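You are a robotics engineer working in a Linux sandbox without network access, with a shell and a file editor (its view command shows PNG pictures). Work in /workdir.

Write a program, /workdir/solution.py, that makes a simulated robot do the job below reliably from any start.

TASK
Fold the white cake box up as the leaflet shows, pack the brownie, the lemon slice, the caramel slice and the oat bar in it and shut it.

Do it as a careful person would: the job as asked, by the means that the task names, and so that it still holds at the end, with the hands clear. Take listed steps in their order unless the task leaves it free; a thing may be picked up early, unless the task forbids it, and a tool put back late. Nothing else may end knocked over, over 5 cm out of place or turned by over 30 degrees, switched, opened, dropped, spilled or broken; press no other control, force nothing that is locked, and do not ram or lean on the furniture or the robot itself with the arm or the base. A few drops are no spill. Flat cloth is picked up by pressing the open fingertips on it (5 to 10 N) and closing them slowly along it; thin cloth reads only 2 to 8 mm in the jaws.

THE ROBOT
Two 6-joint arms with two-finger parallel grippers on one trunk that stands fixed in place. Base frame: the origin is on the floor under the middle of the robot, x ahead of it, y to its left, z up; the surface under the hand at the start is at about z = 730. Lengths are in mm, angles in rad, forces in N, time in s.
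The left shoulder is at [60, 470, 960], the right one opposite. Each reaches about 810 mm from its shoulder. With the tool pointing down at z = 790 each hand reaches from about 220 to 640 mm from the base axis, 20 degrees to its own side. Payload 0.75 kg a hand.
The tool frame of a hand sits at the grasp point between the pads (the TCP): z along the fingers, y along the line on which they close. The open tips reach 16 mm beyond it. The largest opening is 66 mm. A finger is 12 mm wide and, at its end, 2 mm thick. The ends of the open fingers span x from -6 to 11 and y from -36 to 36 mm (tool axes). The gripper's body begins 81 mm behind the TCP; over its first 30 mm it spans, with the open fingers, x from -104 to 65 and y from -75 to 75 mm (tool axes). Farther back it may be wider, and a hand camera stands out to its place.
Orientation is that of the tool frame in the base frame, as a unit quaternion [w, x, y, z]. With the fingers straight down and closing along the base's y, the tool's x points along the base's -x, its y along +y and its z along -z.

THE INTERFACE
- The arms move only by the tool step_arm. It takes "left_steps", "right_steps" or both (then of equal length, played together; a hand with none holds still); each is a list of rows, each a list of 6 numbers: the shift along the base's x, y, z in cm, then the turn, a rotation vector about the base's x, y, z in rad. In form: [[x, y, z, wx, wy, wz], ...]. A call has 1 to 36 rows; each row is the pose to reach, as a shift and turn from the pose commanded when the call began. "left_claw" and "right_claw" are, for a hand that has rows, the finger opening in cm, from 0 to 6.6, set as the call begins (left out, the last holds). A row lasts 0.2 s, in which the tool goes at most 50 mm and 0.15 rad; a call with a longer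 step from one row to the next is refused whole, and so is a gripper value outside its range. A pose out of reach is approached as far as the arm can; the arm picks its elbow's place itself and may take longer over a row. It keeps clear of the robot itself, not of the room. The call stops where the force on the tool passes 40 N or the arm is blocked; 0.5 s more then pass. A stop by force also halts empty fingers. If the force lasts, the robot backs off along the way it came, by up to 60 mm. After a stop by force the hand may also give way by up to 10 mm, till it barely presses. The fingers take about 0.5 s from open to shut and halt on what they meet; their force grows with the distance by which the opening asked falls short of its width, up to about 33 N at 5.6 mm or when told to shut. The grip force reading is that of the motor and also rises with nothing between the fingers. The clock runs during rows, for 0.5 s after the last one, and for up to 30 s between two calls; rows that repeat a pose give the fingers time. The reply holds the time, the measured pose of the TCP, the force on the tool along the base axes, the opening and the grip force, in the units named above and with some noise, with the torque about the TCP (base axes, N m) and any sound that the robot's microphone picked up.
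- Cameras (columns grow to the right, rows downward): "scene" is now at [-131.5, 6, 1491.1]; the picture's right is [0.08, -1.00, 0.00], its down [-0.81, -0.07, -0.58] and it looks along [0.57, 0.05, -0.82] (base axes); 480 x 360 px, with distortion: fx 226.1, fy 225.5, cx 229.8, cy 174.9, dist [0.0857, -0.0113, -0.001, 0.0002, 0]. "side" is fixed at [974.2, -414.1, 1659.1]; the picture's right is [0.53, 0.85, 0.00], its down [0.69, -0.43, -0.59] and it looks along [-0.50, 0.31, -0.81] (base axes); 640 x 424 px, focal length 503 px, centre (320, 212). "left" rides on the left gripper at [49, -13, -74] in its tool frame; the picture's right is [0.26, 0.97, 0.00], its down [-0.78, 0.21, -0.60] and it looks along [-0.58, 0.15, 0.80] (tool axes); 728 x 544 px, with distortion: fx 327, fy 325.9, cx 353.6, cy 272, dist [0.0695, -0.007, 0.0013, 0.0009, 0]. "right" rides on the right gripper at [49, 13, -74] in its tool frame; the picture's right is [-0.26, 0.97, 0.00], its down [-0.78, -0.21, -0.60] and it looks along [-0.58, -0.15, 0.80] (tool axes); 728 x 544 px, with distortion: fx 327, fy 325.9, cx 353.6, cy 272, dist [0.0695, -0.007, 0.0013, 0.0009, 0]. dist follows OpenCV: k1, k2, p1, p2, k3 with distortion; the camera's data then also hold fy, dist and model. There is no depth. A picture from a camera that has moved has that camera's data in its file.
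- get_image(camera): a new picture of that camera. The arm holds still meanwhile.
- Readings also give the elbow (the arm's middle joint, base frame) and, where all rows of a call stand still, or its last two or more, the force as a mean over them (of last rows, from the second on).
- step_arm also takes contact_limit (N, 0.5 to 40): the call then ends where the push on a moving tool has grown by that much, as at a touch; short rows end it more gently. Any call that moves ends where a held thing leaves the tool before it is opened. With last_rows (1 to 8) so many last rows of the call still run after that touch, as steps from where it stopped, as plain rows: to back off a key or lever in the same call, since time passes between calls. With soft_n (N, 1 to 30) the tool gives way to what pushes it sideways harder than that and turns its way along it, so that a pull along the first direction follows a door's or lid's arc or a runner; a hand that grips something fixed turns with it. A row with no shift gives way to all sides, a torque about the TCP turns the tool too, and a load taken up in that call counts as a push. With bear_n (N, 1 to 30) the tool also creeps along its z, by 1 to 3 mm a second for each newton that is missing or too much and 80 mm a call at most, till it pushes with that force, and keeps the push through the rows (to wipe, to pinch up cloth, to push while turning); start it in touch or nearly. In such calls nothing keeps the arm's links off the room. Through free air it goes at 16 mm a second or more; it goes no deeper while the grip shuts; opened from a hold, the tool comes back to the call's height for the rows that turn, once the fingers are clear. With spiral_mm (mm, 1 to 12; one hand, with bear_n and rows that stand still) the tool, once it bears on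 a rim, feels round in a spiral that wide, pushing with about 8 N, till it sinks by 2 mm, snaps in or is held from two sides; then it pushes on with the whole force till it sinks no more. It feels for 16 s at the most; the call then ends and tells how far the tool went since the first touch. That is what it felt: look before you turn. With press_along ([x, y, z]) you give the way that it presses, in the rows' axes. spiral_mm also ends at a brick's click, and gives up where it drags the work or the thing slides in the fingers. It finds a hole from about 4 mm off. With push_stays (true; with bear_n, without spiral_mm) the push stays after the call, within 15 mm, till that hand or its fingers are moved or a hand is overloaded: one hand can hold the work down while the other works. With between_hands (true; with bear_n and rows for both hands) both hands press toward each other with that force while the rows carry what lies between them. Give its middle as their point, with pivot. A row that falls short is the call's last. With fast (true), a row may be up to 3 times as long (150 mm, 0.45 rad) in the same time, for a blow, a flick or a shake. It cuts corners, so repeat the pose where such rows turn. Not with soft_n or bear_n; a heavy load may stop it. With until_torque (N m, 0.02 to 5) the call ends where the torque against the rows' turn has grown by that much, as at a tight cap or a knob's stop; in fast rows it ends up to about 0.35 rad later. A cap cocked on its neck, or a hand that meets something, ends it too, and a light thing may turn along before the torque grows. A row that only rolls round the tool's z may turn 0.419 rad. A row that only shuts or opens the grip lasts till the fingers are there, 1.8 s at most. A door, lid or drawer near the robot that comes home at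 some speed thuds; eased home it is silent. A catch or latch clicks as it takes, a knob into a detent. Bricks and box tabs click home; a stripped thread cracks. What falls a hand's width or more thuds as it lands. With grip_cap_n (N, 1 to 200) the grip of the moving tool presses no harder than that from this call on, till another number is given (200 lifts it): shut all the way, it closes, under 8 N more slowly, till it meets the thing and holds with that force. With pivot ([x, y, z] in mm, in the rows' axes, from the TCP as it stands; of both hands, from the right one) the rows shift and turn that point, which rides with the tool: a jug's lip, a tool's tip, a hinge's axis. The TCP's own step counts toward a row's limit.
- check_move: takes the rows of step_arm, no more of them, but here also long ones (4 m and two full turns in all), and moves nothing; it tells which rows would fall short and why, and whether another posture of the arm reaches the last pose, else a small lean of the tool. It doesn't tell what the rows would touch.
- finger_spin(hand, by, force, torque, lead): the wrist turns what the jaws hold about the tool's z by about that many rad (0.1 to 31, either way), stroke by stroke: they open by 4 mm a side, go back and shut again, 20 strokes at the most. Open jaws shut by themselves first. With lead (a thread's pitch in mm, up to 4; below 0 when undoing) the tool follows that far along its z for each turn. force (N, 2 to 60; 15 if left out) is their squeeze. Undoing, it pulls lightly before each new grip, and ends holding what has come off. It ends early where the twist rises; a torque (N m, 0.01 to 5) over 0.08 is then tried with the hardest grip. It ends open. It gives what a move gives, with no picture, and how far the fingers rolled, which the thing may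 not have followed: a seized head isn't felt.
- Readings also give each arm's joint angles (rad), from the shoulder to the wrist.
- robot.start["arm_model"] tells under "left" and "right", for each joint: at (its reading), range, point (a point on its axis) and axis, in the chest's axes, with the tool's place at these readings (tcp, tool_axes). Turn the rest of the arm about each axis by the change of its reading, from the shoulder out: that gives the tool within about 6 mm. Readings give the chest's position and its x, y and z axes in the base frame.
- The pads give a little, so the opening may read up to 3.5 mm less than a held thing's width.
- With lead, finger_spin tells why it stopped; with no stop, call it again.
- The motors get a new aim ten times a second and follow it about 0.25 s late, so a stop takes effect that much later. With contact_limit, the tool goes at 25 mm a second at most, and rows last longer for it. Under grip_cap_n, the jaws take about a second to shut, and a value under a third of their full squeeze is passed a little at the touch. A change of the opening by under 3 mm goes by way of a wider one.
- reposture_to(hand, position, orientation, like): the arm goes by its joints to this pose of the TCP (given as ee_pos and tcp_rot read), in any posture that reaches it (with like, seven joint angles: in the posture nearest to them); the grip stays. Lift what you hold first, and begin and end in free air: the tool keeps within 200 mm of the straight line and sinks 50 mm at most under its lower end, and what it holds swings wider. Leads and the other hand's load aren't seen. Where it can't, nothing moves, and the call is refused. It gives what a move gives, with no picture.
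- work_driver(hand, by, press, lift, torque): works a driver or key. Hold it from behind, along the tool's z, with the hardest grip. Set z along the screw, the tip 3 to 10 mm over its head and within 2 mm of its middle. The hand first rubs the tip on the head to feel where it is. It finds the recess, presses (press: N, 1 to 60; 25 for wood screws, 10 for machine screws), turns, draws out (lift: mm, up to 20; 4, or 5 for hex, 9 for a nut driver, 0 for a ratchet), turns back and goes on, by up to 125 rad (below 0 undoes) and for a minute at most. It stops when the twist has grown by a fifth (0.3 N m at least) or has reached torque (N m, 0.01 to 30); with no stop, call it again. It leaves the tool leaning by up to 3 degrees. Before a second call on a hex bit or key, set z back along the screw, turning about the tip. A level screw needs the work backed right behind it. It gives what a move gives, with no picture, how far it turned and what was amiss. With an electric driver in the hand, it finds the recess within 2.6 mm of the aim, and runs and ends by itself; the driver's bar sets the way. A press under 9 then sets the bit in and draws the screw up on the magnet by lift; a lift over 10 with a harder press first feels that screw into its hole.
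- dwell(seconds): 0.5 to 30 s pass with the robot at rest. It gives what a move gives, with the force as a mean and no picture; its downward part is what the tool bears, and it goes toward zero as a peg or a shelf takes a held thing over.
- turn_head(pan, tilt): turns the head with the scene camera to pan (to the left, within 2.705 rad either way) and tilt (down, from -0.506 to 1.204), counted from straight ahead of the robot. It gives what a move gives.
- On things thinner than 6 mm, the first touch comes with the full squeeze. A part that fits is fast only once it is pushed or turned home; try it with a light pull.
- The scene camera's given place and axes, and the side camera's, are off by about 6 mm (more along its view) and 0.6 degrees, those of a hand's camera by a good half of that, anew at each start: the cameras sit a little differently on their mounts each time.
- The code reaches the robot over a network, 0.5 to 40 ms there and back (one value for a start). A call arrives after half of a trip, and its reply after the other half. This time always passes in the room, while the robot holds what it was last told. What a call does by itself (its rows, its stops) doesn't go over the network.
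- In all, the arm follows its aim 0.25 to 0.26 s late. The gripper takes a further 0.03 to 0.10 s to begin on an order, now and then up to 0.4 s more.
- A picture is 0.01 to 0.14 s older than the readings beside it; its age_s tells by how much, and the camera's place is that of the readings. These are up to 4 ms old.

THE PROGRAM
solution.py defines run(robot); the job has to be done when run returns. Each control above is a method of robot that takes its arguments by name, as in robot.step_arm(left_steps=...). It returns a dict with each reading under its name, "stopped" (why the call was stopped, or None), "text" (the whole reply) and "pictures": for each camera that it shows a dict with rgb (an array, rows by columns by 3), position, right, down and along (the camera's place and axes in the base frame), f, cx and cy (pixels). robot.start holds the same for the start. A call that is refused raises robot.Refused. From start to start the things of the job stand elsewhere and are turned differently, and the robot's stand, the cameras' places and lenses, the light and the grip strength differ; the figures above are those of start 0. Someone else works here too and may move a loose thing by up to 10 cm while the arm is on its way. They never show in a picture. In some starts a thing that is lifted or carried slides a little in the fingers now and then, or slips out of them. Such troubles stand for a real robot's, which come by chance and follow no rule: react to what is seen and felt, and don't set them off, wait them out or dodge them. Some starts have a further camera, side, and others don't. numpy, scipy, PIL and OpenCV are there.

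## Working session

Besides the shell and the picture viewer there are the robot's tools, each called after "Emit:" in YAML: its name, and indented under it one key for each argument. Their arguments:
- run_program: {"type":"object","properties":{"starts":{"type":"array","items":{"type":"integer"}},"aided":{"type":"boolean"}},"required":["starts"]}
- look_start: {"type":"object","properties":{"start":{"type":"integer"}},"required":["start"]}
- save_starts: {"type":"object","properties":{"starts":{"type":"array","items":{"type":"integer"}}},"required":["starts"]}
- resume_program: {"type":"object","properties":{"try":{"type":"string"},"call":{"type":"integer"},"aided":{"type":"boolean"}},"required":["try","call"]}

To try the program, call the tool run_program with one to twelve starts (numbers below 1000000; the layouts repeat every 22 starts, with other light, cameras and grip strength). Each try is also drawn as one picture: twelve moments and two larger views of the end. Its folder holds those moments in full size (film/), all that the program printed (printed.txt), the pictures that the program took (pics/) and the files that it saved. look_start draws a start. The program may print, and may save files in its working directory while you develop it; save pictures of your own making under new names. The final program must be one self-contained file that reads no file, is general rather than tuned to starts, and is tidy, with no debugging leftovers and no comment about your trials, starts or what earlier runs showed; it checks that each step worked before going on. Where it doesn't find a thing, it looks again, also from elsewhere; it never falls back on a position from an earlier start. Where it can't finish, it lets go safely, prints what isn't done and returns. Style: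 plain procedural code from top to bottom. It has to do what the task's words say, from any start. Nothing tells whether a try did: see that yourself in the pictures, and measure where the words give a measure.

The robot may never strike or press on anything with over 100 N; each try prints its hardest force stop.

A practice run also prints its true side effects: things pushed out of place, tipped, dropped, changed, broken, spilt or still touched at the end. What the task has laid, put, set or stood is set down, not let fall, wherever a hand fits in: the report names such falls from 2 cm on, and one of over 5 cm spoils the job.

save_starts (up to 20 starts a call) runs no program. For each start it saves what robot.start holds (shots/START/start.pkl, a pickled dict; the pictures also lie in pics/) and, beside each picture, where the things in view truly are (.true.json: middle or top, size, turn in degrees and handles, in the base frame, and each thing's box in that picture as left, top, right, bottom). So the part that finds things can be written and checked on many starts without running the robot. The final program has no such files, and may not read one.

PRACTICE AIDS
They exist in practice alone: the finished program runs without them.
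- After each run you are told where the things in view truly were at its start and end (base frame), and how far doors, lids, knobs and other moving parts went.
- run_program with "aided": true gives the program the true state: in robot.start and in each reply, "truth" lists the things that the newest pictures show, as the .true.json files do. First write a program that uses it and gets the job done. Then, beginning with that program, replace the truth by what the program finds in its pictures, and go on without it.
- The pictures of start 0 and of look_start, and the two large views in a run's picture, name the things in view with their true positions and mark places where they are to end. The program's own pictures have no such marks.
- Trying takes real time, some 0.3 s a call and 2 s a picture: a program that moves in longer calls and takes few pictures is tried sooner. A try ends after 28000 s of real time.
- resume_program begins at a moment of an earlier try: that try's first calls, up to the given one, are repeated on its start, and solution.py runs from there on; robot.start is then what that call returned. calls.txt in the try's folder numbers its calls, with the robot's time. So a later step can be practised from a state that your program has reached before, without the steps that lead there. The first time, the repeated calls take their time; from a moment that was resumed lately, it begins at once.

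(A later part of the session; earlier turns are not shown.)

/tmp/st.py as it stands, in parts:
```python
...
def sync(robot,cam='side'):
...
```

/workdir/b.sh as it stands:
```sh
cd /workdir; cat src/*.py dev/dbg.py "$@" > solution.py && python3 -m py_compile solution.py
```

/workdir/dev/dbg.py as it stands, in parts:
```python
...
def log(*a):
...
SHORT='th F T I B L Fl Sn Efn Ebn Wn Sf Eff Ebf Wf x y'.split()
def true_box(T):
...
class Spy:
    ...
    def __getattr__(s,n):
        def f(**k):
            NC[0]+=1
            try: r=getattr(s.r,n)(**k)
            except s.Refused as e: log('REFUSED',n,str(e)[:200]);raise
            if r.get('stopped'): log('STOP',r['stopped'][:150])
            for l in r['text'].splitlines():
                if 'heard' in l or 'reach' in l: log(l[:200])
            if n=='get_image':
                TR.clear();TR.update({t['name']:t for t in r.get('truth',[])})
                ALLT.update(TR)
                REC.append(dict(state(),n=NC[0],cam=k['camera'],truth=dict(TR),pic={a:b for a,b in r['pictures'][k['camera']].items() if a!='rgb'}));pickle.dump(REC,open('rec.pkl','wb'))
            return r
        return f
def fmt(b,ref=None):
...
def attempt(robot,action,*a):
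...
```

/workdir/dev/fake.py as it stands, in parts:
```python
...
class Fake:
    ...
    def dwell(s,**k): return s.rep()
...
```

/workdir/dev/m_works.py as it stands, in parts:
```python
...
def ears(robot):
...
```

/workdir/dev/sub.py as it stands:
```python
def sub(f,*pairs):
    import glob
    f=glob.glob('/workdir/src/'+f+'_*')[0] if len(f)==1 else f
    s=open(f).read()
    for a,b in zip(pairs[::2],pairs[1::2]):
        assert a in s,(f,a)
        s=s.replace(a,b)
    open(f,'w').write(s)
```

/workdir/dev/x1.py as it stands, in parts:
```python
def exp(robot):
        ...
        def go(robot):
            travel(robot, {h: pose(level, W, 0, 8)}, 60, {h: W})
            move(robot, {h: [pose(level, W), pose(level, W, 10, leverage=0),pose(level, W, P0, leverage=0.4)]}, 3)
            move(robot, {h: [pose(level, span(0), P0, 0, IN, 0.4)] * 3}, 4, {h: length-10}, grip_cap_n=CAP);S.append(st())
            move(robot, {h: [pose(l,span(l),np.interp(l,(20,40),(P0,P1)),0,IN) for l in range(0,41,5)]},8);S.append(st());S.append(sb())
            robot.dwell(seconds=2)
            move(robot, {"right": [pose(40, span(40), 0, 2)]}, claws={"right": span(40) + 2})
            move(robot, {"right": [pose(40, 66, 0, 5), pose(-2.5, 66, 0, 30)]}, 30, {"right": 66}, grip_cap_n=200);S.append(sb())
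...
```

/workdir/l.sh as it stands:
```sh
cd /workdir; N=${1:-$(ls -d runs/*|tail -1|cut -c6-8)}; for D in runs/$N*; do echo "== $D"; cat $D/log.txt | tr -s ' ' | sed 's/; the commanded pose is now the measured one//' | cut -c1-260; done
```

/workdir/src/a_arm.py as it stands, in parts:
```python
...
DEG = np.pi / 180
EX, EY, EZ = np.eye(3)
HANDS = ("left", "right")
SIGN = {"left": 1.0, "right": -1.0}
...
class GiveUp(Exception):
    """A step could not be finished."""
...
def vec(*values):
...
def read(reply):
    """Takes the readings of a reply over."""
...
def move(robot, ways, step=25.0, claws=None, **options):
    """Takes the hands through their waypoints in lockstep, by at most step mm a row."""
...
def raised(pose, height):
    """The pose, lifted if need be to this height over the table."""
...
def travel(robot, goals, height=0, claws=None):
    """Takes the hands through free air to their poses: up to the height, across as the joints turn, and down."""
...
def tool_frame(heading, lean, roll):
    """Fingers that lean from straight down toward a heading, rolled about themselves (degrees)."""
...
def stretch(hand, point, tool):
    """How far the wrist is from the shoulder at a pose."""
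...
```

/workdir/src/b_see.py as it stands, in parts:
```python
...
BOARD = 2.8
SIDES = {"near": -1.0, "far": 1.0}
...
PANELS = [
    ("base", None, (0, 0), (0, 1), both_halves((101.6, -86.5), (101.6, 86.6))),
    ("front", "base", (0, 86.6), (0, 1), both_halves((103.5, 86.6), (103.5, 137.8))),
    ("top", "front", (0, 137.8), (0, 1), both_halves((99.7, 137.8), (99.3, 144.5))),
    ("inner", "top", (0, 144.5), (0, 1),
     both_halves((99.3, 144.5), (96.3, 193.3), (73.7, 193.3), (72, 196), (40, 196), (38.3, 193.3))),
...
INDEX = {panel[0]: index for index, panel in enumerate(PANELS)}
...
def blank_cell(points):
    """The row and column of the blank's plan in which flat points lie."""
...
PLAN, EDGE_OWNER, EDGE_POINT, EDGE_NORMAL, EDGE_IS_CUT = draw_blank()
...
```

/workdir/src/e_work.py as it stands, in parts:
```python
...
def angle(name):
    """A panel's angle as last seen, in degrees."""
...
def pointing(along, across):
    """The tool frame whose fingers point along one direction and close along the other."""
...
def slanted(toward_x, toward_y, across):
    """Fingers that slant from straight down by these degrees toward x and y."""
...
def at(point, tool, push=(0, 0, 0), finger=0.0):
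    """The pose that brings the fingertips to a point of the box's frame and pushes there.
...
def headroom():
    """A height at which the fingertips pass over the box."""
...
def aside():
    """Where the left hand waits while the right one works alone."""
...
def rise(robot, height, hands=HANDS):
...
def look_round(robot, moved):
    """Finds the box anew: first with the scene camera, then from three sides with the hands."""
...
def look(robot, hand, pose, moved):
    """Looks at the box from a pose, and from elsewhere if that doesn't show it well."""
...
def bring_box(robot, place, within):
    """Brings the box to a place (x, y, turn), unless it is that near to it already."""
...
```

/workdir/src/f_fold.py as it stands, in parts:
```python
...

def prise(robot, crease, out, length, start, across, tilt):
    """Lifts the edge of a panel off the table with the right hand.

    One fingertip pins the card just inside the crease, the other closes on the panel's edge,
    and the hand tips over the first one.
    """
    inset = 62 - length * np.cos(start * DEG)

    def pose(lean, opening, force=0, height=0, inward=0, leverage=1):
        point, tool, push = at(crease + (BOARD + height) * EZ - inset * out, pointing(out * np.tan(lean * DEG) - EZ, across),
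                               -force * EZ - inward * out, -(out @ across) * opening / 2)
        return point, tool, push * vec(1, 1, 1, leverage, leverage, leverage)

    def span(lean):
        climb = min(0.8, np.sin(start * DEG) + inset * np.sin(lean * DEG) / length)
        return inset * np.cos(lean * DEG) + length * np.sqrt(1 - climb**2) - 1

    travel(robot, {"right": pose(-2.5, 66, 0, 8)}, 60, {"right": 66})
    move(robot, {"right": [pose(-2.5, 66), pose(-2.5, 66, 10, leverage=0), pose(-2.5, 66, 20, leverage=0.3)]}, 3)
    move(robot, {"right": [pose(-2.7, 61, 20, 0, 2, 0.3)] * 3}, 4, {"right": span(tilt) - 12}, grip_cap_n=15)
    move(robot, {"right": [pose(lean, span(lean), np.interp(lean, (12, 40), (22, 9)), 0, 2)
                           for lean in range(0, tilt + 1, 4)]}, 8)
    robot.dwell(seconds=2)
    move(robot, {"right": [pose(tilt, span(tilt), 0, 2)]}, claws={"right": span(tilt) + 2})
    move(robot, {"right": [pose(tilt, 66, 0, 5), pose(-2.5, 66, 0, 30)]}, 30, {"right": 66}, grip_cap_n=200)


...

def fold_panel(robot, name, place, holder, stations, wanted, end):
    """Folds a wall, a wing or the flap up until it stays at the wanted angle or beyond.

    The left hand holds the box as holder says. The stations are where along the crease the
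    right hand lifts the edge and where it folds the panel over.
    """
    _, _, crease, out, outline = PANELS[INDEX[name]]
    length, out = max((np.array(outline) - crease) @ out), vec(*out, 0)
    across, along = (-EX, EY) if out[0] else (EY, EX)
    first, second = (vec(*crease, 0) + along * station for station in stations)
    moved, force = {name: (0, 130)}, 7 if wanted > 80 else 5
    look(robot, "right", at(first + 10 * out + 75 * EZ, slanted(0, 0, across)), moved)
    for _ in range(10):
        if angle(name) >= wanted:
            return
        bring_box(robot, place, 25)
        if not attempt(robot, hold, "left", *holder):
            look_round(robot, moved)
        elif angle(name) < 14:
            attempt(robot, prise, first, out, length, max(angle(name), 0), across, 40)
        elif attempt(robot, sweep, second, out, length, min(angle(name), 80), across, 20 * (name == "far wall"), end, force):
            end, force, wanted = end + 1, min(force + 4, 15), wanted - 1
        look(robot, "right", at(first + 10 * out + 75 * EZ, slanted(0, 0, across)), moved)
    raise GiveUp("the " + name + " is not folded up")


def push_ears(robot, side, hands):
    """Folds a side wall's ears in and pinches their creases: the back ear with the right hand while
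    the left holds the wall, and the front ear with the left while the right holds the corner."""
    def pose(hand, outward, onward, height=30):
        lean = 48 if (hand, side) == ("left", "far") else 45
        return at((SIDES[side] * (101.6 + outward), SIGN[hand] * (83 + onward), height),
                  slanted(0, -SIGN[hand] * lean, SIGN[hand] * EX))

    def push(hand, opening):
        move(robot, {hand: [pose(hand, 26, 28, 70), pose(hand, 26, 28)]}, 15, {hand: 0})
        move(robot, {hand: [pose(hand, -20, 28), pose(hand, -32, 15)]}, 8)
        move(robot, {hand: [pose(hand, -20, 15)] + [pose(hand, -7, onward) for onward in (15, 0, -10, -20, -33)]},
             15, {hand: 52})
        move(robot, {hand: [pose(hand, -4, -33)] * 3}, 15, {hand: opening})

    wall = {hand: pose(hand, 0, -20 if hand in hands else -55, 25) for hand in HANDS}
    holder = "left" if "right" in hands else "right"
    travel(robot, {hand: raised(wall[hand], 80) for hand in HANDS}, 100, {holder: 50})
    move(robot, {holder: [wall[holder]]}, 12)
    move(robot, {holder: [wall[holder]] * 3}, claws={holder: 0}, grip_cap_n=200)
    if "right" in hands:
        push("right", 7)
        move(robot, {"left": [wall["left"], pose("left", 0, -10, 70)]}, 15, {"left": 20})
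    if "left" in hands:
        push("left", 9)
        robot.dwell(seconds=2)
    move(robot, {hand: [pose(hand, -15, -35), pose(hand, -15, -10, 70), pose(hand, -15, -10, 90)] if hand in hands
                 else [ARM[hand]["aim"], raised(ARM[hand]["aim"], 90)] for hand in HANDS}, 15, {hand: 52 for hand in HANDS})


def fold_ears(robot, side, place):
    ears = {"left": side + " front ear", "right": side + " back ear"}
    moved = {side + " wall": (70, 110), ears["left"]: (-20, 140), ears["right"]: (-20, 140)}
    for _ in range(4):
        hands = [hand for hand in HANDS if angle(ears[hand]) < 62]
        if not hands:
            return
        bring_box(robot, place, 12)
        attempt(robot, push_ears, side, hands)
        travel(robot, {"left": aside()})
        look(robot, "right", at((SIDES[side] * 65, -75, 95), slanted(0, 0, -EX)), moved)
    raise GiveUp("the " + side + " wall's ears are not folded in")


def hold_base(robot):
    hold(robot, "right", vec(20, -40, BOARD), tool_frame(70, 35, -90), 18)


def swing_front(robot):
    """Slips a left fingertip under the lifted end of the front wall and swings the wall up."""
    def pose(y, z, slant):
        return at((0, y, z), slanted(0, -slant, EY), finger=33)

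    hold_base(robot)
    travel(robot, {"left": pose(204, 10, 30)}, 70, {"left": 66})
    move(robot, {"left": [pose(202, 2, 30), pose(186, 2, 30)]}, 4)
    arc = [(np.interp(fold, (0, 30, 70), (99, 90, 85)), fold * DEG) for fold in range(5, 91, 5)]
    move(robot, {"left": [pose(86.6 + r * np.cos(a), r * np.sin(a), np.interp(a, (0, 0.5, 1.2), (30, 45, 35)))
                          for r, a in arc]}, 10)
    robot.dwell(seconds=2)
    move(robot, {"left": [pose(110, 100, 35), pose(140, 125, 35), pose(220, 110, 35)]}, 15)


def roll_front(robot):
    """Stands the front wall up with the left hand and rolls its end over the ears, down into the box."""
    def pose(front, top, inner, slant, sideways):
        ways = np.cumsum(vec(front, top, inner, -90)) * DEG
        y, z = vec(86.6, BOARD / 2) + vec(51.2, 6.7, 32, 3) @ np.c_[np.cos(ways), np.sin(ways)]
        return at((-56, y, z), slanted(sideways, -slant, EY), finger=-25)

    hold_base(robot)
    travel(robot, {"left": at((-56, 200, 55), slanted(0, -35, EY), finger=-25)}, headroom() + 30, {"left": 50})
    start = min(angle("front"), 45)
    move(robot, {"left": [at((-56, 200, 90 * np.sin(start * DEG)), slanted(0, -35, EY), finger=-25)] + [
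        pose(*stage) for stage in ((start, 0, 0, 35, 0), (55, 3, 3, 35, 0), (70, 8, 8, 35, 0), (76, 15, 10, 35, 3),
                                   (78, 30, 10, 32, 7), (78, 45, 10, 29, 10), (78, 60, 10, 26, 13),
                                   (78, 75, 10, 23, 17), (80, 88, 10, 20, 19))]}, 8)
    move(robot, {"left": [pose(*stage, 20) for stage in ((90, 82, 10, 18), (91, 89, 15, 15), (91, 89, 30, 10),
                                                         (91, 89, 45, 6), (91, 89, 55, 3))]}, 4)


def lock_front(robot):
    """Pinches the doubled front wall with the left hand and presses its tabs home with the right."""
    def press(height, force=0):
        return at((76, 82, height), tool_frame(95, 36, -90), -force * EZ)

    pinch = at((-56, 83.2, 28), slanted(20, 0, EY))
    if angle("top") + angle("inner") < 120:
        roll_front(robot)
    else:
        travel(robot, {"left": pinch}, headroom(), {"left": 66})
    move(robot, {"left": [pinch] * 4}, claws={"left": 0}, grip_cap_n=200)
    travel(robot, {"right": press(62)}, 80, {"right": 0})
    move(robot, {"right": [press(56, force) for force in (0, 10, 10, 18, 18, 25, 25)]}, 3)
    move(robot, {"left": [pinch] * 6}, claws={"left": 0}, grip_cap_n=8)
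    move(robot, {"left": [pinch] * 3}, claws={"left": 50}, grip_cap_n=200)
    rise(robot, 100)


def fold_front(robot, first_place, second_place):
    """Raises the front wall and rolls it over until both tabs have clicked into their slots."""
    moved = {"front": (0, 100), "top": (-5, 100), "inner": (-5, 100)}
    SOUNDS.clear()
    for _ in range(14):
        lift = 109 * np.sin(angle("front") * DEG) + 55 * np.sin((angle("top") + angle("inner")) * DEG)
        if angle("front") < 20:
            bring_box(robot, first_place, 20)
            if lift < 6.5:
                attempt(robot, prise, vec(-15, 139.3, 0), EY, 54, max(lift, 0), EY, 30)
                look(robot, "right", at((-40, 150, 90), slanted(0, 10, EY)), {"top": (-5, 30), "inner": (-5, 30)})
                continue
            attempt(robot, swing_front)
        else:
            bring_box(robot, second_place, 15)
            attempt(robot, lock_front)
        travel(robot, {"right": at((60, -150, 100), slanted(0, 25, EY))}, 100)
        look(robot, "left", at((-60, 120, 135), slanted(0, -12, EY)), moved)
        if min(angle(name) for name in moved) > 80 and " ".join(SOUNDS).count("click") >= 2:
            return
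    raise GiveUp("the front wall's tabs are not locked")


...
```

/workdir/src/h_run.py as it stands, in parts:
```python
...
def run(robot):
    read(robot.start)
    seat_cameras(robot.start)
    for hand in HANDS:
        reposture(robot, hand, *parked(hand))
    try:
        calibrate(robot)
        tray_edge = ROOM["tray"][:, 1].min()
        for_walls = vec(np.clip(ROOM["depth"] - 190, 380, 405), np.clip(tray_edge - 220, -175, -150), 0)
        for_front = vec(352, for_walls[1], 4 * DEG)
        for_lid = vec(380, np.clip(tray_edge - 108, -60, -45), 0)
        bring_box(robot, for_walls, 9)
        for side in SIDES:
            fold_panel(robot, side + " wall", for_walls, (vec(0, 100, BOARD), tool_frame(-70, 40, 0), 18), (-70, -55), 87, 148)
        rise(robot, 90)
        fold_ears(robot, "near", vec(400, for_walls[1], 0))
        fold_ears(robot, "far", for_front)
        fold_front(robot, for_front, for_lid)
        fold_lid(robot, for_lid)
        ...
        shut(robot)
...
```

```bash
cd /workdir && cat >> dev/sub.py <<'EOF'
def fn(f,name,new):
    """replaces a top-level function"""
    import glob,re
    f=glob.glob('/workdir/src/'+f+'_*')[0]
    s=open(f).read();m=re.search(r'^def '+name+r'\(.*?(?=^\S|\Z)',s[:],re.S|re.M) 
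    i=s.index('def '+name+'(');m=re.search(r'\n\n\n|\n*\Z',s[i:]);j=i+m.start()
    open(f,'w').write(s[:i]+new.strip('\n')+s[j:] if new.strip() else s[:i]+s[j:].lstrip('\n'))
EOF
python3 - <<'EOF'
import sys;sys.path.insert(0,'dev')
from sub import *
fn('f','prise','''
def prise(robot, crease, out, length, start, across, tilt):
    """Lifts the edge of a panel off the table with the right hand.

    One fingertip pins the card at the crease, the other closes on the panel's edge,
    and the hand tips over the first one.
    """
    def pose(lean, opening, force=0, height=0, inward=0, leverage=1):
        point, tool, push = at(crease + (BOARD + height) * EZ - 2 * out, pointing(out * np.tan(lean * DEG) - EZ, across),
                               -force * EZ - inward * out, -(out @ across) * opening / 2)
        return point, tool, push * vec(1, 1, 1, leverage, leverage, leverage)

    span = length * np.cos(start * DEG) + 1
    level, wide = -2.6 / span / DEG, span + 9
    force = np.interp(stretch("right", *pose(0, span)[:2]), (270, 420), (17, 22))
    travel(robot, {"right": pose(level, wide, 0, 8)}, 60, {"right": wide})
    move(robot, {"right": [pose(level, wide), pose(level, wide, 10, leverage=0), pose(level, wide, force, leverage=0.4)]}, 3)
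    move(robot, {"right": [pose(level, span, force, 0, 3, 0.4)] * 3}, 4, {"right": span - 12}, grip_cap_n=14)
    move(robot, {"right": [pose(lean, span, np.interp(lean, (20, 40), (force, 10)), 0, 3)
                           for lean in range(0, tilt + 1, 4)]}, 8)
    robot.dwell(seconds=2)
    move(robot, {"right": [pose(tilt, span, 0, 2)]}, claws={"right": span + 2})
    move(robot, {"right": [pose(tilt, 66, 0, 5), pose(level, 66, 0, 30)]}, 30, {"right": 66}, grip_cap_n=200)
''')
fn('f','push_ears','''
def push_ear(robot, side, pusher, end):
    """Folds the ear on a hand's side in to the angle end and holds it there, while the other hand holds the wall."""
    def pose(hand, outward, onward, height=30):
        lean = 48 if (hand, side) == ("left", "far") else 45
        return at((SIDES[side] * (101.6 + outward), SIGN[hand] * (83 + onward), height),
                  slanted(0, -SIGN[hand] * lean, SIGN[hand] * EX))

    holder, grip = ("left", -20) if pusher == "right" else ("right", -55)
    opening = 3 + 37 * np.tan((180 - end) * DEG)
    travel(robot, {holder: pose(holder, 0, grip, 80), pusher: pose(pusher, 28, 28, 80)}, 100, {holder: 50, pusher: 0})
    move(robot, {holder: [pose(holder, 0, grip, 25)]}, 12)
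    move(robot, {holder: [pose(holder, 0, grip, 25)] * 3}, claws={holder: 0}, grip_cap_n=200)
    move(robot, {pusher: [pose(pusher, 28, 28), pose(pusher, -20, 28), pose(pusher, -32, 15)]}, 8)
    move(robot, {pusher: [pose(pusher, -20, 15)] + [pose(pusher, -7, onward) for onward in (15, 0, -10, -20, -33)]},
         15, {pusher: 52})
    move(robot, {pusher: [pose(pusher, BOARD / 2 - opening / 2, -33)] * 2}, 15, {pusher: opening})
    robot.dwell(seconds=10)
    move(robot, {pusher: [pose(pusher, -12, onward) for onward in (-33, -20, -10, 0, 10)] + [pose(pusher, -12, 22, 80)]},
         8, {pusher: 52})
    move(robot, {holder: [pose(holder, 0, grip, 25)] * 2 + [pose(holder, 0, grip, 80)]}, 15, {holder: 40})
''')
fn('f','fold_ears','''
def fold_ear(robot, side, pusher, place):
    ear = side + (" front ear" if pusher == "left" else " back ear")
    for end in (148, 150, 152, 154):
        bring_box(robot, place, 12)
        attempt(robot, push_ear, side, pusher, end)
        travel(robot, {"left": aside()})
        look(robot, "right", at((SIDES[side] * 65, -75, 95), slanted(0, 0, -EX)), {side + " wall": (70, 110), ear: (-30, 140)})
        if angle(ear) > 72:
            return
    raise GiveUp("the " + ear + " is not folded in")
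''')
sub('h','''        fold_ears(robot, "near", vec(400, for_walls[1], 0))
        fold_ears(robot, "far", for_front)
''','''        for side, place in (("near", vec(400, for_walls[1], 0)), ("far", for_front)):
            fold_ear(robot, side, "right", place)
            fold_ear(robot, side, "left", place)
''',"87, 148","87, 160")
sub('f',"7 if wanted > 80 else 5","9 if wanted > 80 else 5","vec(-15, 139.3, 0), EY, 54, max(lift, 0), EY, 30",'vec(-15, 144.5, 0), EY, 48.8, max(lift, 0), EY, 32')
sub('dev/dbg.py',"            return r\n","""            if WATCH[0] and n=='step_arm':
                t={t['name']:t for t in s.r.get_image(camera='side' if 'side' in s.start['pictures'] else 'scene')['truth']};NC[0]+=1
                log('   ',' '.join(f'{a}{x:.0f}' for a,x in zip(SHORT,true_box(t)/np.r_[np.full(15,DEG),1,1]) if a in WATCH[0].split() and x==x),*[f"{h[0]}:w{r[h+'_width']:.0f}" for h in HANDS if h+'_steps' in k])
            return r
""","NC=[0]","NC=[0];WATCH=['']")
EOF
cat > dev/x3.py <<'EOF'
def exp(robot):
    for_walls=vec(405,-150,0);for_front=vec(352,-150,4*DEG)
    for side in SIDES:
        fold_panel(robot, side + " wall", for_walls, (vec(0, 100, BOARD), tool_frame(-70, 40, 0), 18), (-70, -55), 87, 160)
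    rise(robot,90)
    for side, place in (("near", vec(400, for_walls[1], 0)), ("far", for_front)):
        fold_ear(robot, side, "right", place)
        fold_ear(robot, side, "left", place)
    global lock_front
    _l=lock_front
    def lock_front(robot):
        WATCH[0]='th F T I Sn Sf Efn Eff x y'
        try: _l(robot)
        finally: WATCH[0]=''
        raise GiveUp('end')
    fold_front(robot,for_front,vec(380,-50,0))
EOF
./r.sh 061 63 dev/x3.py
```

```text
(no output)
```

Emit:
resume_program:
  try: "061_start123"
  call: 63
  aided: true

```text
start 123: the program ran to its end; ended at 480 s after 125 calls; force stops 5, the hardest at 50 N; side effects: none; picture: runs/072_start123/film.png
truly, at the start (base frame, mm): white cake box middle [426.0, -54.0, 731.0], turned -171.0 degrees; brownie middle [276.0, 260.0, 746.0], turned -93.0 degrees; white cake box inside top [426.0, -56.0, 733.0], turned -171.0 degrees; lemon slice middle [348.0, 259.0, 744.0], turned -98.0 degrees; caramel slice middle [420.0, 253.0, 745.0], turned -100.0 degrees; oat bar middle [491.0, 239.0, 745.0], turned -94.0 degrees; small steel tray middle [383.0, 252.0, 735.0], turned -96.0 degrees; chimney biscuit middle [468.0, 478.0, 766.0], turned -90.0 degrees; white cake box right front ear middle [282.0, 36.0, 731.0], turned to -0.0 degrees (shut 90.0, open 0.0); white cake box right side middle [300.0, -75.0, 731.0], turned to 0.0 degrees (shut 90.0, open 0.0); forked tree biscuit middle [516.0, 478.0, 776.0], turned -90.0 degrees; white cake box inner wall middle [398.0, 113.0, 731.0], turned to -0.0 degrees (shut 90.0, open 0.0); white cake box front wall middle [407.0, 57.0, 731.0], turned to -0.0 degrees (shut 90.0, open 0.0); forked tree biscuit middle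 [564.0, 478.0, 776.0], turned -90.0 degrees; white cake box wall top middle [402.0, 85.0, 731.0], turned to -0.0 degrees (shut 90.0, open 0.0); white cake box right back ear middle [319.0, -185.0, 731.0], turned to 0.0 degrees (shut 90.0, open 0.0)
truly, at the end (base frame, mm): white cake box middle [420.0, -140.0, 731.0], turned -178.0 degrees; brownie middle [276.0, 260.0, 746.0], turned -93.0 degrees; white cake box inside top [420.0, -141.0, 733.0], turned -178.0 degrees; lemon slice middle [348.0, 259.0, 744.0], turned -98.0 degrees; caramel slice middle [420.0, 253.0, 745.0], turned -100.0 degrees; oat bar middle [491.0, 239.0, 745.0], turned -94.0 degrees; white cake box right back ear middle [305.0, -250.0, 756.0], turned to -35.6 degrees (shut 90.0, open 0.0); white cake box right side middle [318.0, -143.0, 757.0], turned to 87.6 degrees (shut 90.0, open 0.0); white cake box back wall middle [424.0, -252.0, 732.0], turned to 0.1 degrees (shut 90.0, open 0.0); small steel tray middle [383.0, 252.0, 735.0], turned -96.0 degrees; white cake box right lid wing middle [311.0, -366.0, 732.0], turned to 0.2 degrees (shut 90.0, open 0.0); white cake box lid middle [427.0, -359.0, 732.0], turned to -0.1 degrees (shut 90.0, open 0.0); white cake box right front ear middle [305.0, -33.0, 757.0], turned to -19.0 degrees (shut 90.0, open 0.0); white cake box left side middle [522.0, -137.0, 757.0], turned to 89.6 degrees (shut 90.0, open 0.0); white cake box left back ear middle [543.0, -242.0, 757.0], turned to -37.5 degrees (shut 90.0, open 0.0); white cake box front wall middle [417.0, -28.0, 732.0], turned to 0.1 degrees (shut 90.0, open 0.0)
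truly, parts that move: white cake box right front ear turns from 90 (shut) to 0 (open) degrees: -0 at the start, -72.3 to -0 on the way, -19 at the end; white cake box right side turns from 90 (shut) to 0 (open) degrees: 0 at the start, 0 to 160.6 on the way, 87.6 at the end; white cake box inner wall turns from 90 (shut) to 0 (open) degrees: -0 at the start, -0 to -0 on the way, -0 at the end; white cake box front wall turns from 90 (shut) to 0 (open) degrees: -0 at the start, -0.1 to 0.5 on the way, 0.1 at the end; white cake box wall top turns from 90 (shut) to 0 (open) degrees: -0 at the start, -0 to 0.5 on the way, 0.5 at the end; white cake box right back ear turns from 90 (shut) to 0 (open) degrees: 0 at the start, -72.7 to 0.1 on the way, -35.6 at the end; white cake box back wall turns from 90 (shut) to 0 (open) degrees: -0 at the start, -0.7 to 0.2 on the way, 0.1 at the end; white cake box left front ear turns from 90 (shut) to 0 (open) degrees: 0 at the start, -74.4 to 1.3 on the way, -37.2 at the end
```

```bash
cd /workdir && ./l.sh
```

```text
== runs/072_start123
65: see th=2 I=2 Ebn=2 x=413 y=-141 | err 
65: hold left
67: prise
76: see th=2 I=2 Sn=18 x=414 y=-142 | err 
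76: hold left
76: sweep
78: STOP stopped in row 31 (right hand): the force on the tool passed its limit at 40 N (the readings are from after the stop); the commanded pose is now the m
84: UNSEEN th=2 I=2 Sn=18 x=414 y=-142 | err Sn-59 x-36
84: drag_blank
89: see th=2 I=2 Sn=77 x=415 y=-143 | err 
89: hold left
91: sweep
97: see th=2 I=3 B=2 Sn=95 Ebn=2 Eff=2 x=417 y=-143 | err I+3 Efn+40 Ebn+40
99: see th=2 I=2 B=2 Sn=95 Efn=-38 Ebn=-39 x=417 y=-144 | err 
99: hold left
99: prise
108: see I=2 B=2 Sn=95 Efn=-38 Ebn=-39 Sf=4 x=416 y=-144 | err 
108: hold left
108: prise
117: see I=2 B=2 Sn=95 Efn=-38 Ebn=-39 Sf=21 Ebf=2 x=415 y=-145 | err 
117: hold left
117: sweep
123: see th=-2 I=2 B=2 Sn=95 Efn=-38 Ebn=-39 Sf=85 Ebf=-3 x=407 y=-146 | err B+3 Eff+5
123: hold left
123: sweep
129: see th=-2 B=2 Sn=95 Efn=-38 Ebn=-39 Sf=95 Ebf=2 x=406 y=-147 | err Eff+38 Ebf+40
130: push_ear near right
134: STOP stopped in row 8 (right hand): the force on the tool passed its limit at 49 N (the readings are from after the stop); the commanded pose is now the me
141: UNSEEN th=-2 B=2 Sn=95 Efn=-38 Ebn=-39 Sf=95 Eff=-38 Ebf=-38 x=406 y=-147 | err Sn+6 Efn-16 x-10 y-5
141: carry_box
148: see I=2 Efn=-22 Ebn=-38 Eff=-37 Ebf=-37 x=401 y=-144 | err 
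148: push_ear near right
152: STOP stopped in row 8 (right hand): the force on the tool passed its limit at 46 N (the readings are from after the stop); the commanded pose is now the me
159: see I=2 Efn=-21 Ebn=-36 Eff=-37 Ebf=-38 x=411 y=-138 | err Ebn+3
159: carry_box
166: see I=2 Efn=-21 Ebn=-38 Eff=-37 Ebf=-37 x=400 y=-149 | err 
166: push_ear near right
170: STOP stopped in row 8 (right hand): the force on the tool passed its limit at 50 N (the readings are from after the stop); the commanded pose is now the me
177: see I=2 Efn=-19 Ebn=-35 Eff=-37 Ebf=-38 x=409 y=-143 | err 
177: push_ear near right
181: STOP stopped in row 9 (right hand): the force on the tool passed its limit at 47 N (the readings are from after the stop); the commanded pose is now the me
188: see th=2 I=2 Sn=87 Efn=-19 Ebn=-34 Eff=-37 Ebf=-37 x=420 y=-139 | err 
188: FAIL the near back ear is not folded in
```

```bash
cd /workdir && python3 - <<'EOF'
import sys;sys.path.insert(0,'dev')
from sub import *
sub('f',"def push_ear(robot, side, pusher, end):","def push_ear(robot, side, pusher, start, end):","side in to the angle end and","side from the angle start to end and",
"    opening = 3 + 37 * np.tan((180 - end) * DEG)\n","    outside, opening = 16 - 57 * np.sin(min(start, 0) * DEG), 3 + 37 * np.tan((180 - end) * DEG)\n",
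"pose(pusher, 28, 28","pose(pusher, outside, 28","push_ear, side, pusher, end","push_ear, side, pusher, angle(ear), end","ear: (-30, 140)","ear: (-45, 120)",
"    moved, force = {name: (0, 130)}, 9 if wanted > 80 else 5\n","""    moved = {name: (0, 130), **{panel[0]: (-45, 5) for panel in PANELS if panel[1] == name}}
    force = {"far wall": 12, "flap": 5}.get(name, 7)
""")
sub('h',"87, 160","87, 154")
EOF
sed -i 's/87, 160/87, 154/' dev/x3.py; ./r.sh 072 130 dev/x3.py
```

```text
(no output)
```

Emit:
resume_program:
  try: "072_start123"
  call: 130
  aided: true

```text
start 123: the program ran to its end; ended at 477 s after 56 calls; force stops 1, the hardest at 40 N; side effects: none; picture: runs/073_start123/film.png
truly, at the start (base frame, mm): white cake box middle [426.0, -54.0, 731.0], turned -171.0 degrees; brownie middle [276.0, 260.0, 746.0], turned -93.0 degrees; white cake box inside top [426.0, -56.0, 733.0], turned -171.0 degrees; lemon slice middle [348.0, 259.0, 744.0], turned -98.0 degrees; caramel slice middle [420.0, 253.0, 745.0], turned -100.0 degrees; oat bar middle [491.0, 239.0, 745.0], turned -94.0 degrees; small steel tray middle [383.0, 252.0, 735.0], turned -96.0 degrees; chimney biscuit middle [468.0, 478.0, 766.0], turned -90.0 degrees; white cake box right front ear middle [282.0, 36.0, 731.0], turned to -0.0 degrees (shut 90.0, open 0.0); white cake box right side middle [300.0, -75.0, 731.0], turned to 0.0 degrees (shut 90.0, open 0.0); forked tree biscuit middle [516.0, 478.0, 776.0], turned -90.0 degrees; white cake box inner wall middle [398.0, 113.0, 731.0], turned to -0.0 degrees (shut 90.0, open 0.0); white cake box front wall middle [407.0, 57.0, 731.0], turned to -0.0 degrees (shut 90.0, open 0.0); forked tree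 biscuit middle [564.0, 478.0, 776.0], turned -90.0 degrees; white cake box wall top middle [402.0, 85.0, 731.0], turned to -0.0 degrees (shut 90.0, open 0.0); white cake box right back ear middle [319.0, -185.0, 731.0], turned to 0.0 degrees (shut 90.0, open 0.0)
truly, at the end (base frame, mm): white cake box middle [402.0, -148.0, 732.0], turned 179.0 degrees; brownie middle [276.0, 260.0, 746.0], turned -93.0 degrees; white cake box inside top [402.0, -150.0, 733.0], turned 179.0 degrees; lemon slice middle [348.0, 259.0, 744.0], turned -98.0 degrees; caramel slice middle [420.0, 253.0, 745.0], turned -100.0 degrees; oat bar middle [491.0, 239.0, 745.0], turned -94.0 degrees; white cake box right back ear middle [281.0, -252.0, 757.0], turned to -38.6 degrees (shut 90.0, open 0.0); white cake box right side middle [301.0, -146.0, 757.0], turned to 91.0 degrees (shut 90.0, open 0.0); white cake box back wall middle [400.0, -260.0, 732.0], turned to -0.1 degrees (shut 90.0, open 0.0); small steel tray middle [383.0, 252.0, 735.0], turned -96.0 degrees; white cake box right lid wing middle [281.0, -369.0, 732.0], turned to 0.1 degrees (shut 90.0, open 0.0); white cake box lid middle [398.0, -367.0, 731.0], turned to 0.1 degrees (shut 90.0, open 0.0); white cake box left side middle [503.0, -150.0, 757.0], turned to 89.6 degrees (shut 90.0, open 0.0); white cake box right front ear middle [292.0, -36.0, 757.0], turned to -21.8 degrees (shut 90.0, open 0.0); white cake box left back ear middle [519.0, -256.0, 757.0], turned to -37.7 degrees (shut 90.0, open 0.0); white cake box front wall middle [404.0, -36.0, 732.0], turned to 0.2 degrees (shut 90.0, open 0.0)
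truly, parts that move: white cake box right front ear turns from 90 (shut) to 0 (open) degrees: -0 at the start, -72.3 to -0 on the way, -21.8 at the end; white cake box right side turns from 90 (shut) to 0 (open) degrees: 0 at the start, 0 to 160.6 on the way, 91 at the end; white cake box inner wall turns from 90 (shut) to 0 (open) degrees: -0 at the start, -0 to -0 on the way, -0 at the end; white cake box front wall turns from 90 (shut) to 0 (open) degrees: -0 at the start, -0.1 to 0.5 on the way, 0.2 at the end; white cake box wall top turns from 90 (shut) to 0 (open) degrees: -0 at the start, -0 to 0.5 on the way, 0.5 at the end; white cake box right back ear turns from 90 (shut) to 0 (open) degrees: 0 at the start, -72.7 to 0.1 on the way, -38.6 at the end; white cake box back wall turns from 90 (shut) to 0 (open) degrees: -0 at the start, -0.7 to 0.1 on the way, -0.1 at the end; white cake box left front ear turns from 90 (shut) to 0 (open) degrees: 0 at the start, -74.4 to 1.3 on the way, -37.3 at the end
```

```bash
cd /workdir && ./l.sh
```

```text
== runs/073_start123
132: see th=-2 I=2 B=2 Sn=95 Efn=-39 Ebn=-39 Sf=95 Eff=-38 Ebf=-38 x=406 y=-146 | err 
134: see th=-2 B=2 Sn=95 Efn=-39 Ebn=-39 Sf=95 Eff=-38 Ebf=-37 x=406 y=-146 | err 
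135: push_ear near right
139: right hand out of reach, approached as far as the arm can: row 5 (row 5: the arm would meet the robot's body; short by 7.0 mm and 0.0 rad)
146: see th=-3 Efn=-39 Ebn=-38 Sf=94 Eff=-38 Ebf=-37 x=407 y=-146 | err Efn-16
146: push_ear near right
150: right hand out of reach, approached as far as the arm can: row 5 (row 5: the arm would meet the robot's body; short by 6.0 mm and 0.0 rad)
157: see th=-3 I=2 Efn=-22 Ebn=-38 Sf=94 Eff=-38 Ebf=-37 x=409 y=-146 | err 
157: push_ear near right
161: right hand out of reach, approached as far as the arm can: row 5 (row 5: the arm would meet the robot's body; short by 7.0 mm and 0.0 rad)
168: see th=-4 I=2 Efn=-22 Ebn=-38 Sf=94 Eff=-38 Ebf=-37 x=413 y=-145 | err 
168: carry_box
175: see I=2 Efn=-22 Ebn=-38 Eff=-37 Ebf=-37 x=399 y=-149 | err 
175: push_ear near right
179: right hand out of reach, approached as far as the arm can: row 5 (row 5: the arm would meet the robot's body; short by 7.0 mm and 0.0 rad)
186: see I=2 Efn=-22 Ebn=-38 Eff=-37 Ebf=-37 x=402 y=-148 | err 
186: FAIL the near back ear is not folded in
```

```bash
cd /workdir && sed -i 's/87, 154/86, 150/' dev/x3.py src/h_run.py; sed -i 's/16 - 57 \* np.sin(min(start, 0) \* DEG)/np.clip(16 - start, 24, 38)/' src/f_fold.py; ./r.sh 061 63 dev/x3.py
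```

```text
(no output)
```

Emit:
resume_program:
  try: "061_start123"
  call: 63
  aided: true

```text
start 123: the program ran to its end; ended at 586 s after 165 calls; force stops 0; side effects: none; picture: runs/074_start123/film.png
truly, at the start (base frame, mm): white cake box middle [426.0, -54.0, 731.0], turned -171.0 degrees; brownie middle [276.0, 260.0, 746.0], turned -93.0 degrees; white cake box inside top [426.0, -56.0, 733.0], turned -171.0 degrees; lemon slice middle [348.0, 259.0, 744.0], turned -98.0 degrees; caramel slice middle [420.0, 253.0, 745.0], turned -100.0 degrees; oat bar middle [491.0, 239.0, 745.0], turned -94.0 degrees; small steel tray middle [383.0, 252.0, 735.0], turned -96.0 degrees; chimney biscuit middle [468.0, 478.0, 766.0], turned -90.0 degrees; white cake box right front ear middle [282.0, 36.0, 731.0], turned to -0.0 degrees (shut 90.0, open 0.0); white cake box right side middle [300.0, -75.0, 731.0], turned to 0.0 degrees (shut 90.0, open 0.0); forked tree biscuit middle [516.0, 478.0, 776.0], turned -90.0 degrees; white cake box inner wall middle [398.0, 113.0, 731.0], turned to -0.0 degrees (shut 90.0, open 0.0); white cake box front wall middle [407.0, 57.0, 731.0], turned to -0.0 degrees (shut 90.0, open 0.0); forked tree biscuit middle [564.0, 478.0, 776.0], turned -90.0 degrees; white cake box wall top middle [402.0, 85.0, 731.0], turned to -0.0 degrees (shut 90.0, open 0.0); white cake box right back ear middle [319.0, -185.0, 731.0], turned to 0.0 degrees (shut 90.0, open 0.0)
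truly, at the end (base frame, mm): white cake box middle [378.0, -45.0, 732.0], turned 178.0 degrees; brownie middle [276.0, 260.0, 746.0], turned -93.0 degrees; white cake box inside top [378.0, -46.0, 733.0], turned 178.0 degrees; lemon slice middle [348.0, 259.0, 744.0], turned -98.0 degrees; caramel slice middle [420.0, 253.0, 745.0], turned -100.0 degrees; oat bar middle [491.0, 239.0, 745.0], turned -94.0 degrees; white cake box inner wall middle [382.0, 52.0, 794.0], turned to 33.8 degrees (shut 90.0, open 0.0); white cake box left front ear middle [454.0, 38.0, 758.0], turned to 85.7 degrees (shut 90.0, open 0.0); white cake box right front ear middle [308.0, 43.0, 758.0], turned to 86.4 degrees (shut 90.0, open 0.0); white cake box wall top middle [382.0, 72.0, 775.0], turned to 56.3 degrees (shut 90.0, open 0.0); white cake box front wall middle [382.0, 58.0, 752.0], turned to 51.8 degrees (shut 90.0, open 0.0); white cake box left side middle [481.0, -48.0, 757.0], turned to 87.9 degrees (shut 90.0, open 0.0); white cake box right side middle [276.0, -41.0, 757.0], turned to 88.8 degrees (shut 90.0, open 0.0); white cake box left back ear middle [449.0, -133.0, 758.0], turned to 85.3 degrees (shut 90.0, open 0.0); white cake box right back ear middle [302.0, -127.0, 758.0], turned to 85.9 degrees (shut 90.0, open 0.0); white cake box back wall middle [374.0, -157.0, 732.0], turned to -0.0 degrees (shut 90.0, open 0.0)
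truly, parts that move: white cake box right front ear turns from 90 (shut) to 0 (open) degrees: -0 at the start, -30.7 to 148.6 on the way, 86.4 at the end; white cake box right side turns from 90 (shut) to 0 (open) degrees: 0 at the start, 0 to 148.9 on the way, 88.8 at the end; white cake box inner wall turns from 90 (shut) to 0 (open) degrees: -0 at the start, -0 to 60.4 on the way, 33.8 at the end; white cake box front wall turns from 90 (shut) to 0 (open) degrees: -0 at the start, -0.4 to 90.5 on the way, 51.8 at the end; white cake box wall top turns from 90 (shut) to 0 (open) degrees: -0 at the start, -1 to 97.4 on the way, 56.3 at the end; white cake box right back ear turns from 90 (shut) to 0 (open) degrees: 0 at the start, -31.1 to 151.3 on the way, 85.9 at the end; white cake box back wall turns from 90 (shut) to 0 (open) degrees: -0 at the start, -0.2 to 0.2 on the way, -0 at the end; white cake box left front ear turns from 90 (shut) to 0 (open) degrees: 0 at the start, -27.8 to 150.4 on the way, 85.7 at the end
```

```bash
cd /workdir && ./l.sh
```

```text
== runs/074_start123
65: see th=2 I=2 Ebn=2 x=413 y=-141 | err 
65: hold left
67: prise
76: see th=2 I=2 Sn=18 x=414 y=-142 | err 
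76: hold left
76: sweep
82: see th=2 I=2 Sn=88 Efn=-14 Ebn=-14 x=415 y=-142 | err 
84: see th=2 I=2 Sn=88 Efn=-14 Ebn=-14 x=414 y=-143 | err 
84: hold left
84: prise
93: see th=2 I=2 Sn=88 Efn=-14 Ebn=-14 Sf=4 Ebf=2 x=413 y=-143 | err 
93: hold left
93: prise
102: see I=2 Sn=88 Efn=-14 Ebn=-14 Sf=20 x=412 y=-144 | err 
102: hold left
102: sweep
108: UNSEEN I=2 Sn=88 Efn=-14 Ebn=-14 Sf=20 x=412 y=-144 | err Sf-67 Eff+12 Ebf+12 x+7
109: carry_box
116: see I=3 Sn=88 Efn=-14 Ebn=-14 Sf=87 Eff=-10 Ebf=-11 x=401 y=-153 | err 
116: push_ear near right
128: see I=3 Sn=88 Efn=-9 Ebn=86 Sf=87 Eff=-10 Ebf=-10 x=405 y=-149 | err 
128: push_ear near left
140: see I=3 Efn=87 Ebn=86 Sf=87 Eff=-11 Ebf=-10 x=410 y=-153 | err 
140: carry_box
147: see th=4 I=3 Sn=88 Efn=87 Ebn=86 Sf=87 Eff=-10 Ebf=-11 x=353 y=-147 | err 
147: push_ear far right
159: see th=3 I=3 Sn=88 Efn=88 Ebn=86 Sf=87 Eff=-8 Ebf=86 x=353 y=-147 | err 
159: push_ear far left
171: see th=4 I=3 Sn=88 Efn=88 Ebn=86 Sf=87 Eff=86 Ebf=85 x=354 y=-146 | err 
171: prise
180: see th=4 T=4 I=5 Sn=88 Efn=86 Ebn=86 Sf=88 Eff=85 Ebf=85 x=356 y=-152 | err T+5 I-4
180: prise
189: see th=6 F=-2 T=8 I=6 Sn=88 Efn=86 Ebn=86 Sf=88 Eff=85 Ebf=85 x=359 y=-159 | err T+8 I-8
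189: swing_front
199: see th=6 F=40 I=15 Sn=87 Efn=86 Ebn=87 Sf=86 Eff=85 Ebf=85 x=358 y=-161 | err 
199: carry_box
206: see F=39 T=2 I=17 Sn=87 Efn=87 Ebn=86 Sf=88 Eff=86 Ebf=85 x=380 y=-49 | err 
206: lock_front
208: th0 F39 I16 Sn87 Efn86 Sf88 Eff85 x380 y-49 r:w0
210: th0 F39 I16 Sn87 Efn86 Sf88 Eff85 x381 y-48 r:w0
212: th0 F39 T1 I16 Sn87 Sf88 Eff85 x381 y-48 l:w50
214: th0 F90 T46 I37 Sn87 Efn91 Sf86 Eff92 x381 y-48 l:w50
216: th0 F87 T91 I36 Sn89 Efn89 Sf89 Eff89 x381 y-48 l:w51
218: th0 F90 T97 I60 Sn90 Efn90 Sf90 Eff90 x381 y-47 l:w16
220: th0 F90 T97 I60 Sn90 Efn90 Sf90 Eff90 x380 y-48 r:w0
222: th0 F90 T97 I60 Sn90 Efn90 Sf90 Eff90 x380 y-48 r:w0
224: th0 F90 T97 I60 Sn90 Efn90 Sf90 Eff90 x380 y-48 l:w16
226: th0 F90 T97 I39 Sn90 Efn90 Sf90 Eff90 x380 y-48 l:w50
228: th-2 F52 T56 I34 Sn89 Efn86 Sf88 Eff86 x378 y-45 l:w50 r:w0
228: FAIL end
```

```bash
cd /workdir && python3 - <<'EOF'
import sys;sys.path.insert(0,'dev')
from sub import *
fn('f','sweep','''
def sweep(robot, hand, name, station, slant, end, force, bias=(0, 0, 0)):
    """Folds a lifted panel over to the angle end with the inside of a finger and holds it there to set."""
    def pose(fold, gap=0, load=1):
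        along, face = (out * np.cos(a * DEG) + EZ * np.sin(a * DEG) for a in (fold, fold + 90))
        point = crease + BOARD / 2 * (EZ - face) + length * along - 11 * (EZ if fold < 90 else along) + gap * out
        tool = pointing(out * np.tan(np.interp(fold, (40, 90), (-10, 0)) * DEG) + EY * np.tan(slant * DEG) - EZ, across)
        push = (face * np.interp(fold, (start, min(start + 20, end - 13), end - 12, end), (0, 5, 5, force))
                - along * np.interp(fold, (35, 60), (5, 0)) + bias)
        return at(np.maximum(point, (-np.inf, -np.inf, 3)), tool, load * push, (out @ across) * 33)

    crease, out, length, across = hinge(name, station)
    start = min(angle(name), 80)
    beside = pose(start, 6, 0)
    travel(robot, {hand: (beside[0] + 30 * EZ, beside[1])}, claws={hand: 66})
    move(robot, {hand: [beside] + [pose(fold) for fold in np.r_[start, np.linspace(start, end, 28)]]}, 8)
    robot.dwell(seconds=10)
    clear = pose(min(90, end - 20), 10, 0)
    move(robot, {hand: [pose(fold, 0, 0) for fold in (150, 130, 110, 90) if fold < end] + [clear, raised(clear, 75)]}, 15)
''')
sub('f','def prise(robot, crease, out, length, start, across, tilt):','''def hinge(name, station):
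    """A point so far along a panel's crease, the way and length that the flat panel leads off, and how to turn the jaws."""
    _, _, crease, out, outline = PANELS[INDEX[name]]
    across, along = (-EX, EY) if out[0] else (EY, EX)
    return vec(*crease, 0) + along * station, vec(*out, 0), np.sort((np.array(outline) - crease) @ out)[-1], across


def prise(robot, name, station):''',"    span = length * np.cos(start * DEG) + 1\n","    crease, out, length, across = hinge(name, station)\n    span = length * np.cos(angle(name) * DEG) + 1\n",
"range(0, tilt + 1, 4)","range(0, 41, 4)","pose(tilt,","pose(40,",
"np.sort((np.array(outline) - crease) @ out)[-1], across","length, across",
"    return vec(*crease, 0) + along * station, vec(*out, 0), length, across","""    crease, out = vec(*crease, 0) + along * station, vec(*out, 0)
    steps = np.arange(0, 60, 0.25)
    return crease, out, steps[PLAN[blank_cell(crease + np.outer(steps, out))] == INDEX[name]].max(), across""","_, _, crease, out, outline = PANELS[INDEX[name]]\n    across","crease, out = PANELS[INDEX[name]][2:4]\n    across")
fn('f','fold_panel','''
def fold_panel(robot, name, place, holder, stations, wanted, end):
    """Folds a wall, a wing or the flap up until it stays at the wanted angle or beyond.

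    The left hand holds the box as holder says. The stations are where along the crease the
    right hand lifts the edge and where it folds the panel over.
    """
    crease, out, _, across = hinge(name, stations[0])
    moved = {name: (0, 130), **{panel[0]: (-45, 5) for panel in PANELS if panel[1] == name}}
    force = {"far wall": 12, "flap": 5}.get(name, 7)
    for _ in range(12):
        look(robot, "right", at(crease + 10 * out + 75 * EZ, slanted(0, 0, across)), moved)
        if angle(name) >= wanted:
            return
        bring_box(robot, place, 25)
        if not attempt(robot, hold, "left", *holder):
            look_round(robot, moved)
        elif angle(name) < 14:
            attempt(robot, prise, name, stations[0])
        elif attempt(robot, sweep, "right", name, stations[1], 20 * (name == "far wall"), end, force):
            end, force, wanted = end + 1, min(force + 4, 15), wanted - 1
    raise GiveUp("the " + name + " is not folded up")
''')
fn('f','swing_front','''
def swing_front(robot):
    """Takes the standing end of the front wall in the left hand and swings the wall up by it."""
    def pose(fold, height=0):
        tool = slanted(0, -10, EY)
        return at(vec(-15, 86.6 + 58 * np.cos(fold * DEG), 58 * np.sin(fold * DEG)) - (28 + height) * tool[:, 2], tool)

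    travel(robot, {"left": pose(0, 40)}, 65, {"left": 60})
    move(robot, {"left": [pose(0)]}, 12)
    move(robot, {"left": [pose(0)] * 5}, claws={"left": 0}, grip_cap_n=20)
    move(robot, {"left": [pose(fold) for fold in range(5, 76, 5)]})
    robot.dwell(seconds=10)
    move(robot, {"left": [pose(fold) for fold in (60, 45)]}, 8)
    move(robot, {"left": [pose(45)] * 2 + [pose(45, 50)]}, 10, {"left": 66}, grip_cap_n=200)
''')
fn('f','roll_front','''
def roll_front(robot):
    """Stands the front wall up with one left finger, while the other bends its end down over the ears."""
    def pose(fold, reach, slant, sideways, height=0):
        y, z = 89.5 + reach * np.cos(fold * DEG), reach * np.sin(fold * DEG)
        return at((-56, y, z + height), slanted(sideways, -slant, EY), finger=18)

    start = min(angle("front"), 50)
    travel(robot, {"left": pose(start - 8, 62, 35, 0, 60)}, headroom(), {"left": 36})
    move(robot, {"left": [pose(start - 8, 62, 35, 0), pose(55, 54, 35, 5), pose(70, 49, 35, 10), pose(90, 45, 30, 15)]}, 6)
    move(robot, {"left": [pose(90, 40, 15, 20), pose(90, 28, 3, 20)]}, 4)
''')
sub('f',"    pinch = at((-56","    hold_base(robot)\n    pinch = at((-56",'angle("top") + angle("inner") < 120','angle("front") < 75')
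EOF
cat > dev/x3.py <<'EOF'
def exp(robot):
    moved = {"front": (0, 100), "top": (-5, 100), "inner": (-5, 100)}
    hold_base(robot)
    WATCH[0]='th F T I x y'
    sync(robot)
    sweep(robot,'left','inner',-15,-12,135,5,(0,-2,-4))
    swing_front(robot)
    WATCH[0]=''
    travel(robot, {"right": at((60, -150, 100), slanted(0, 25, EY))}, 100)
    look(robot, "left", at((-60, 120, 135), slanted(0, -12, EY)), moved)
    bring_box(robot,vec(380,-50,0),15)
    WATCH[0]='th F T I Sn Sf Efn Eff x y'
    attempt(robot,lock_front)
EOF
./r.sh 074 189 dev/x3.py
```

```text
(no output)
```

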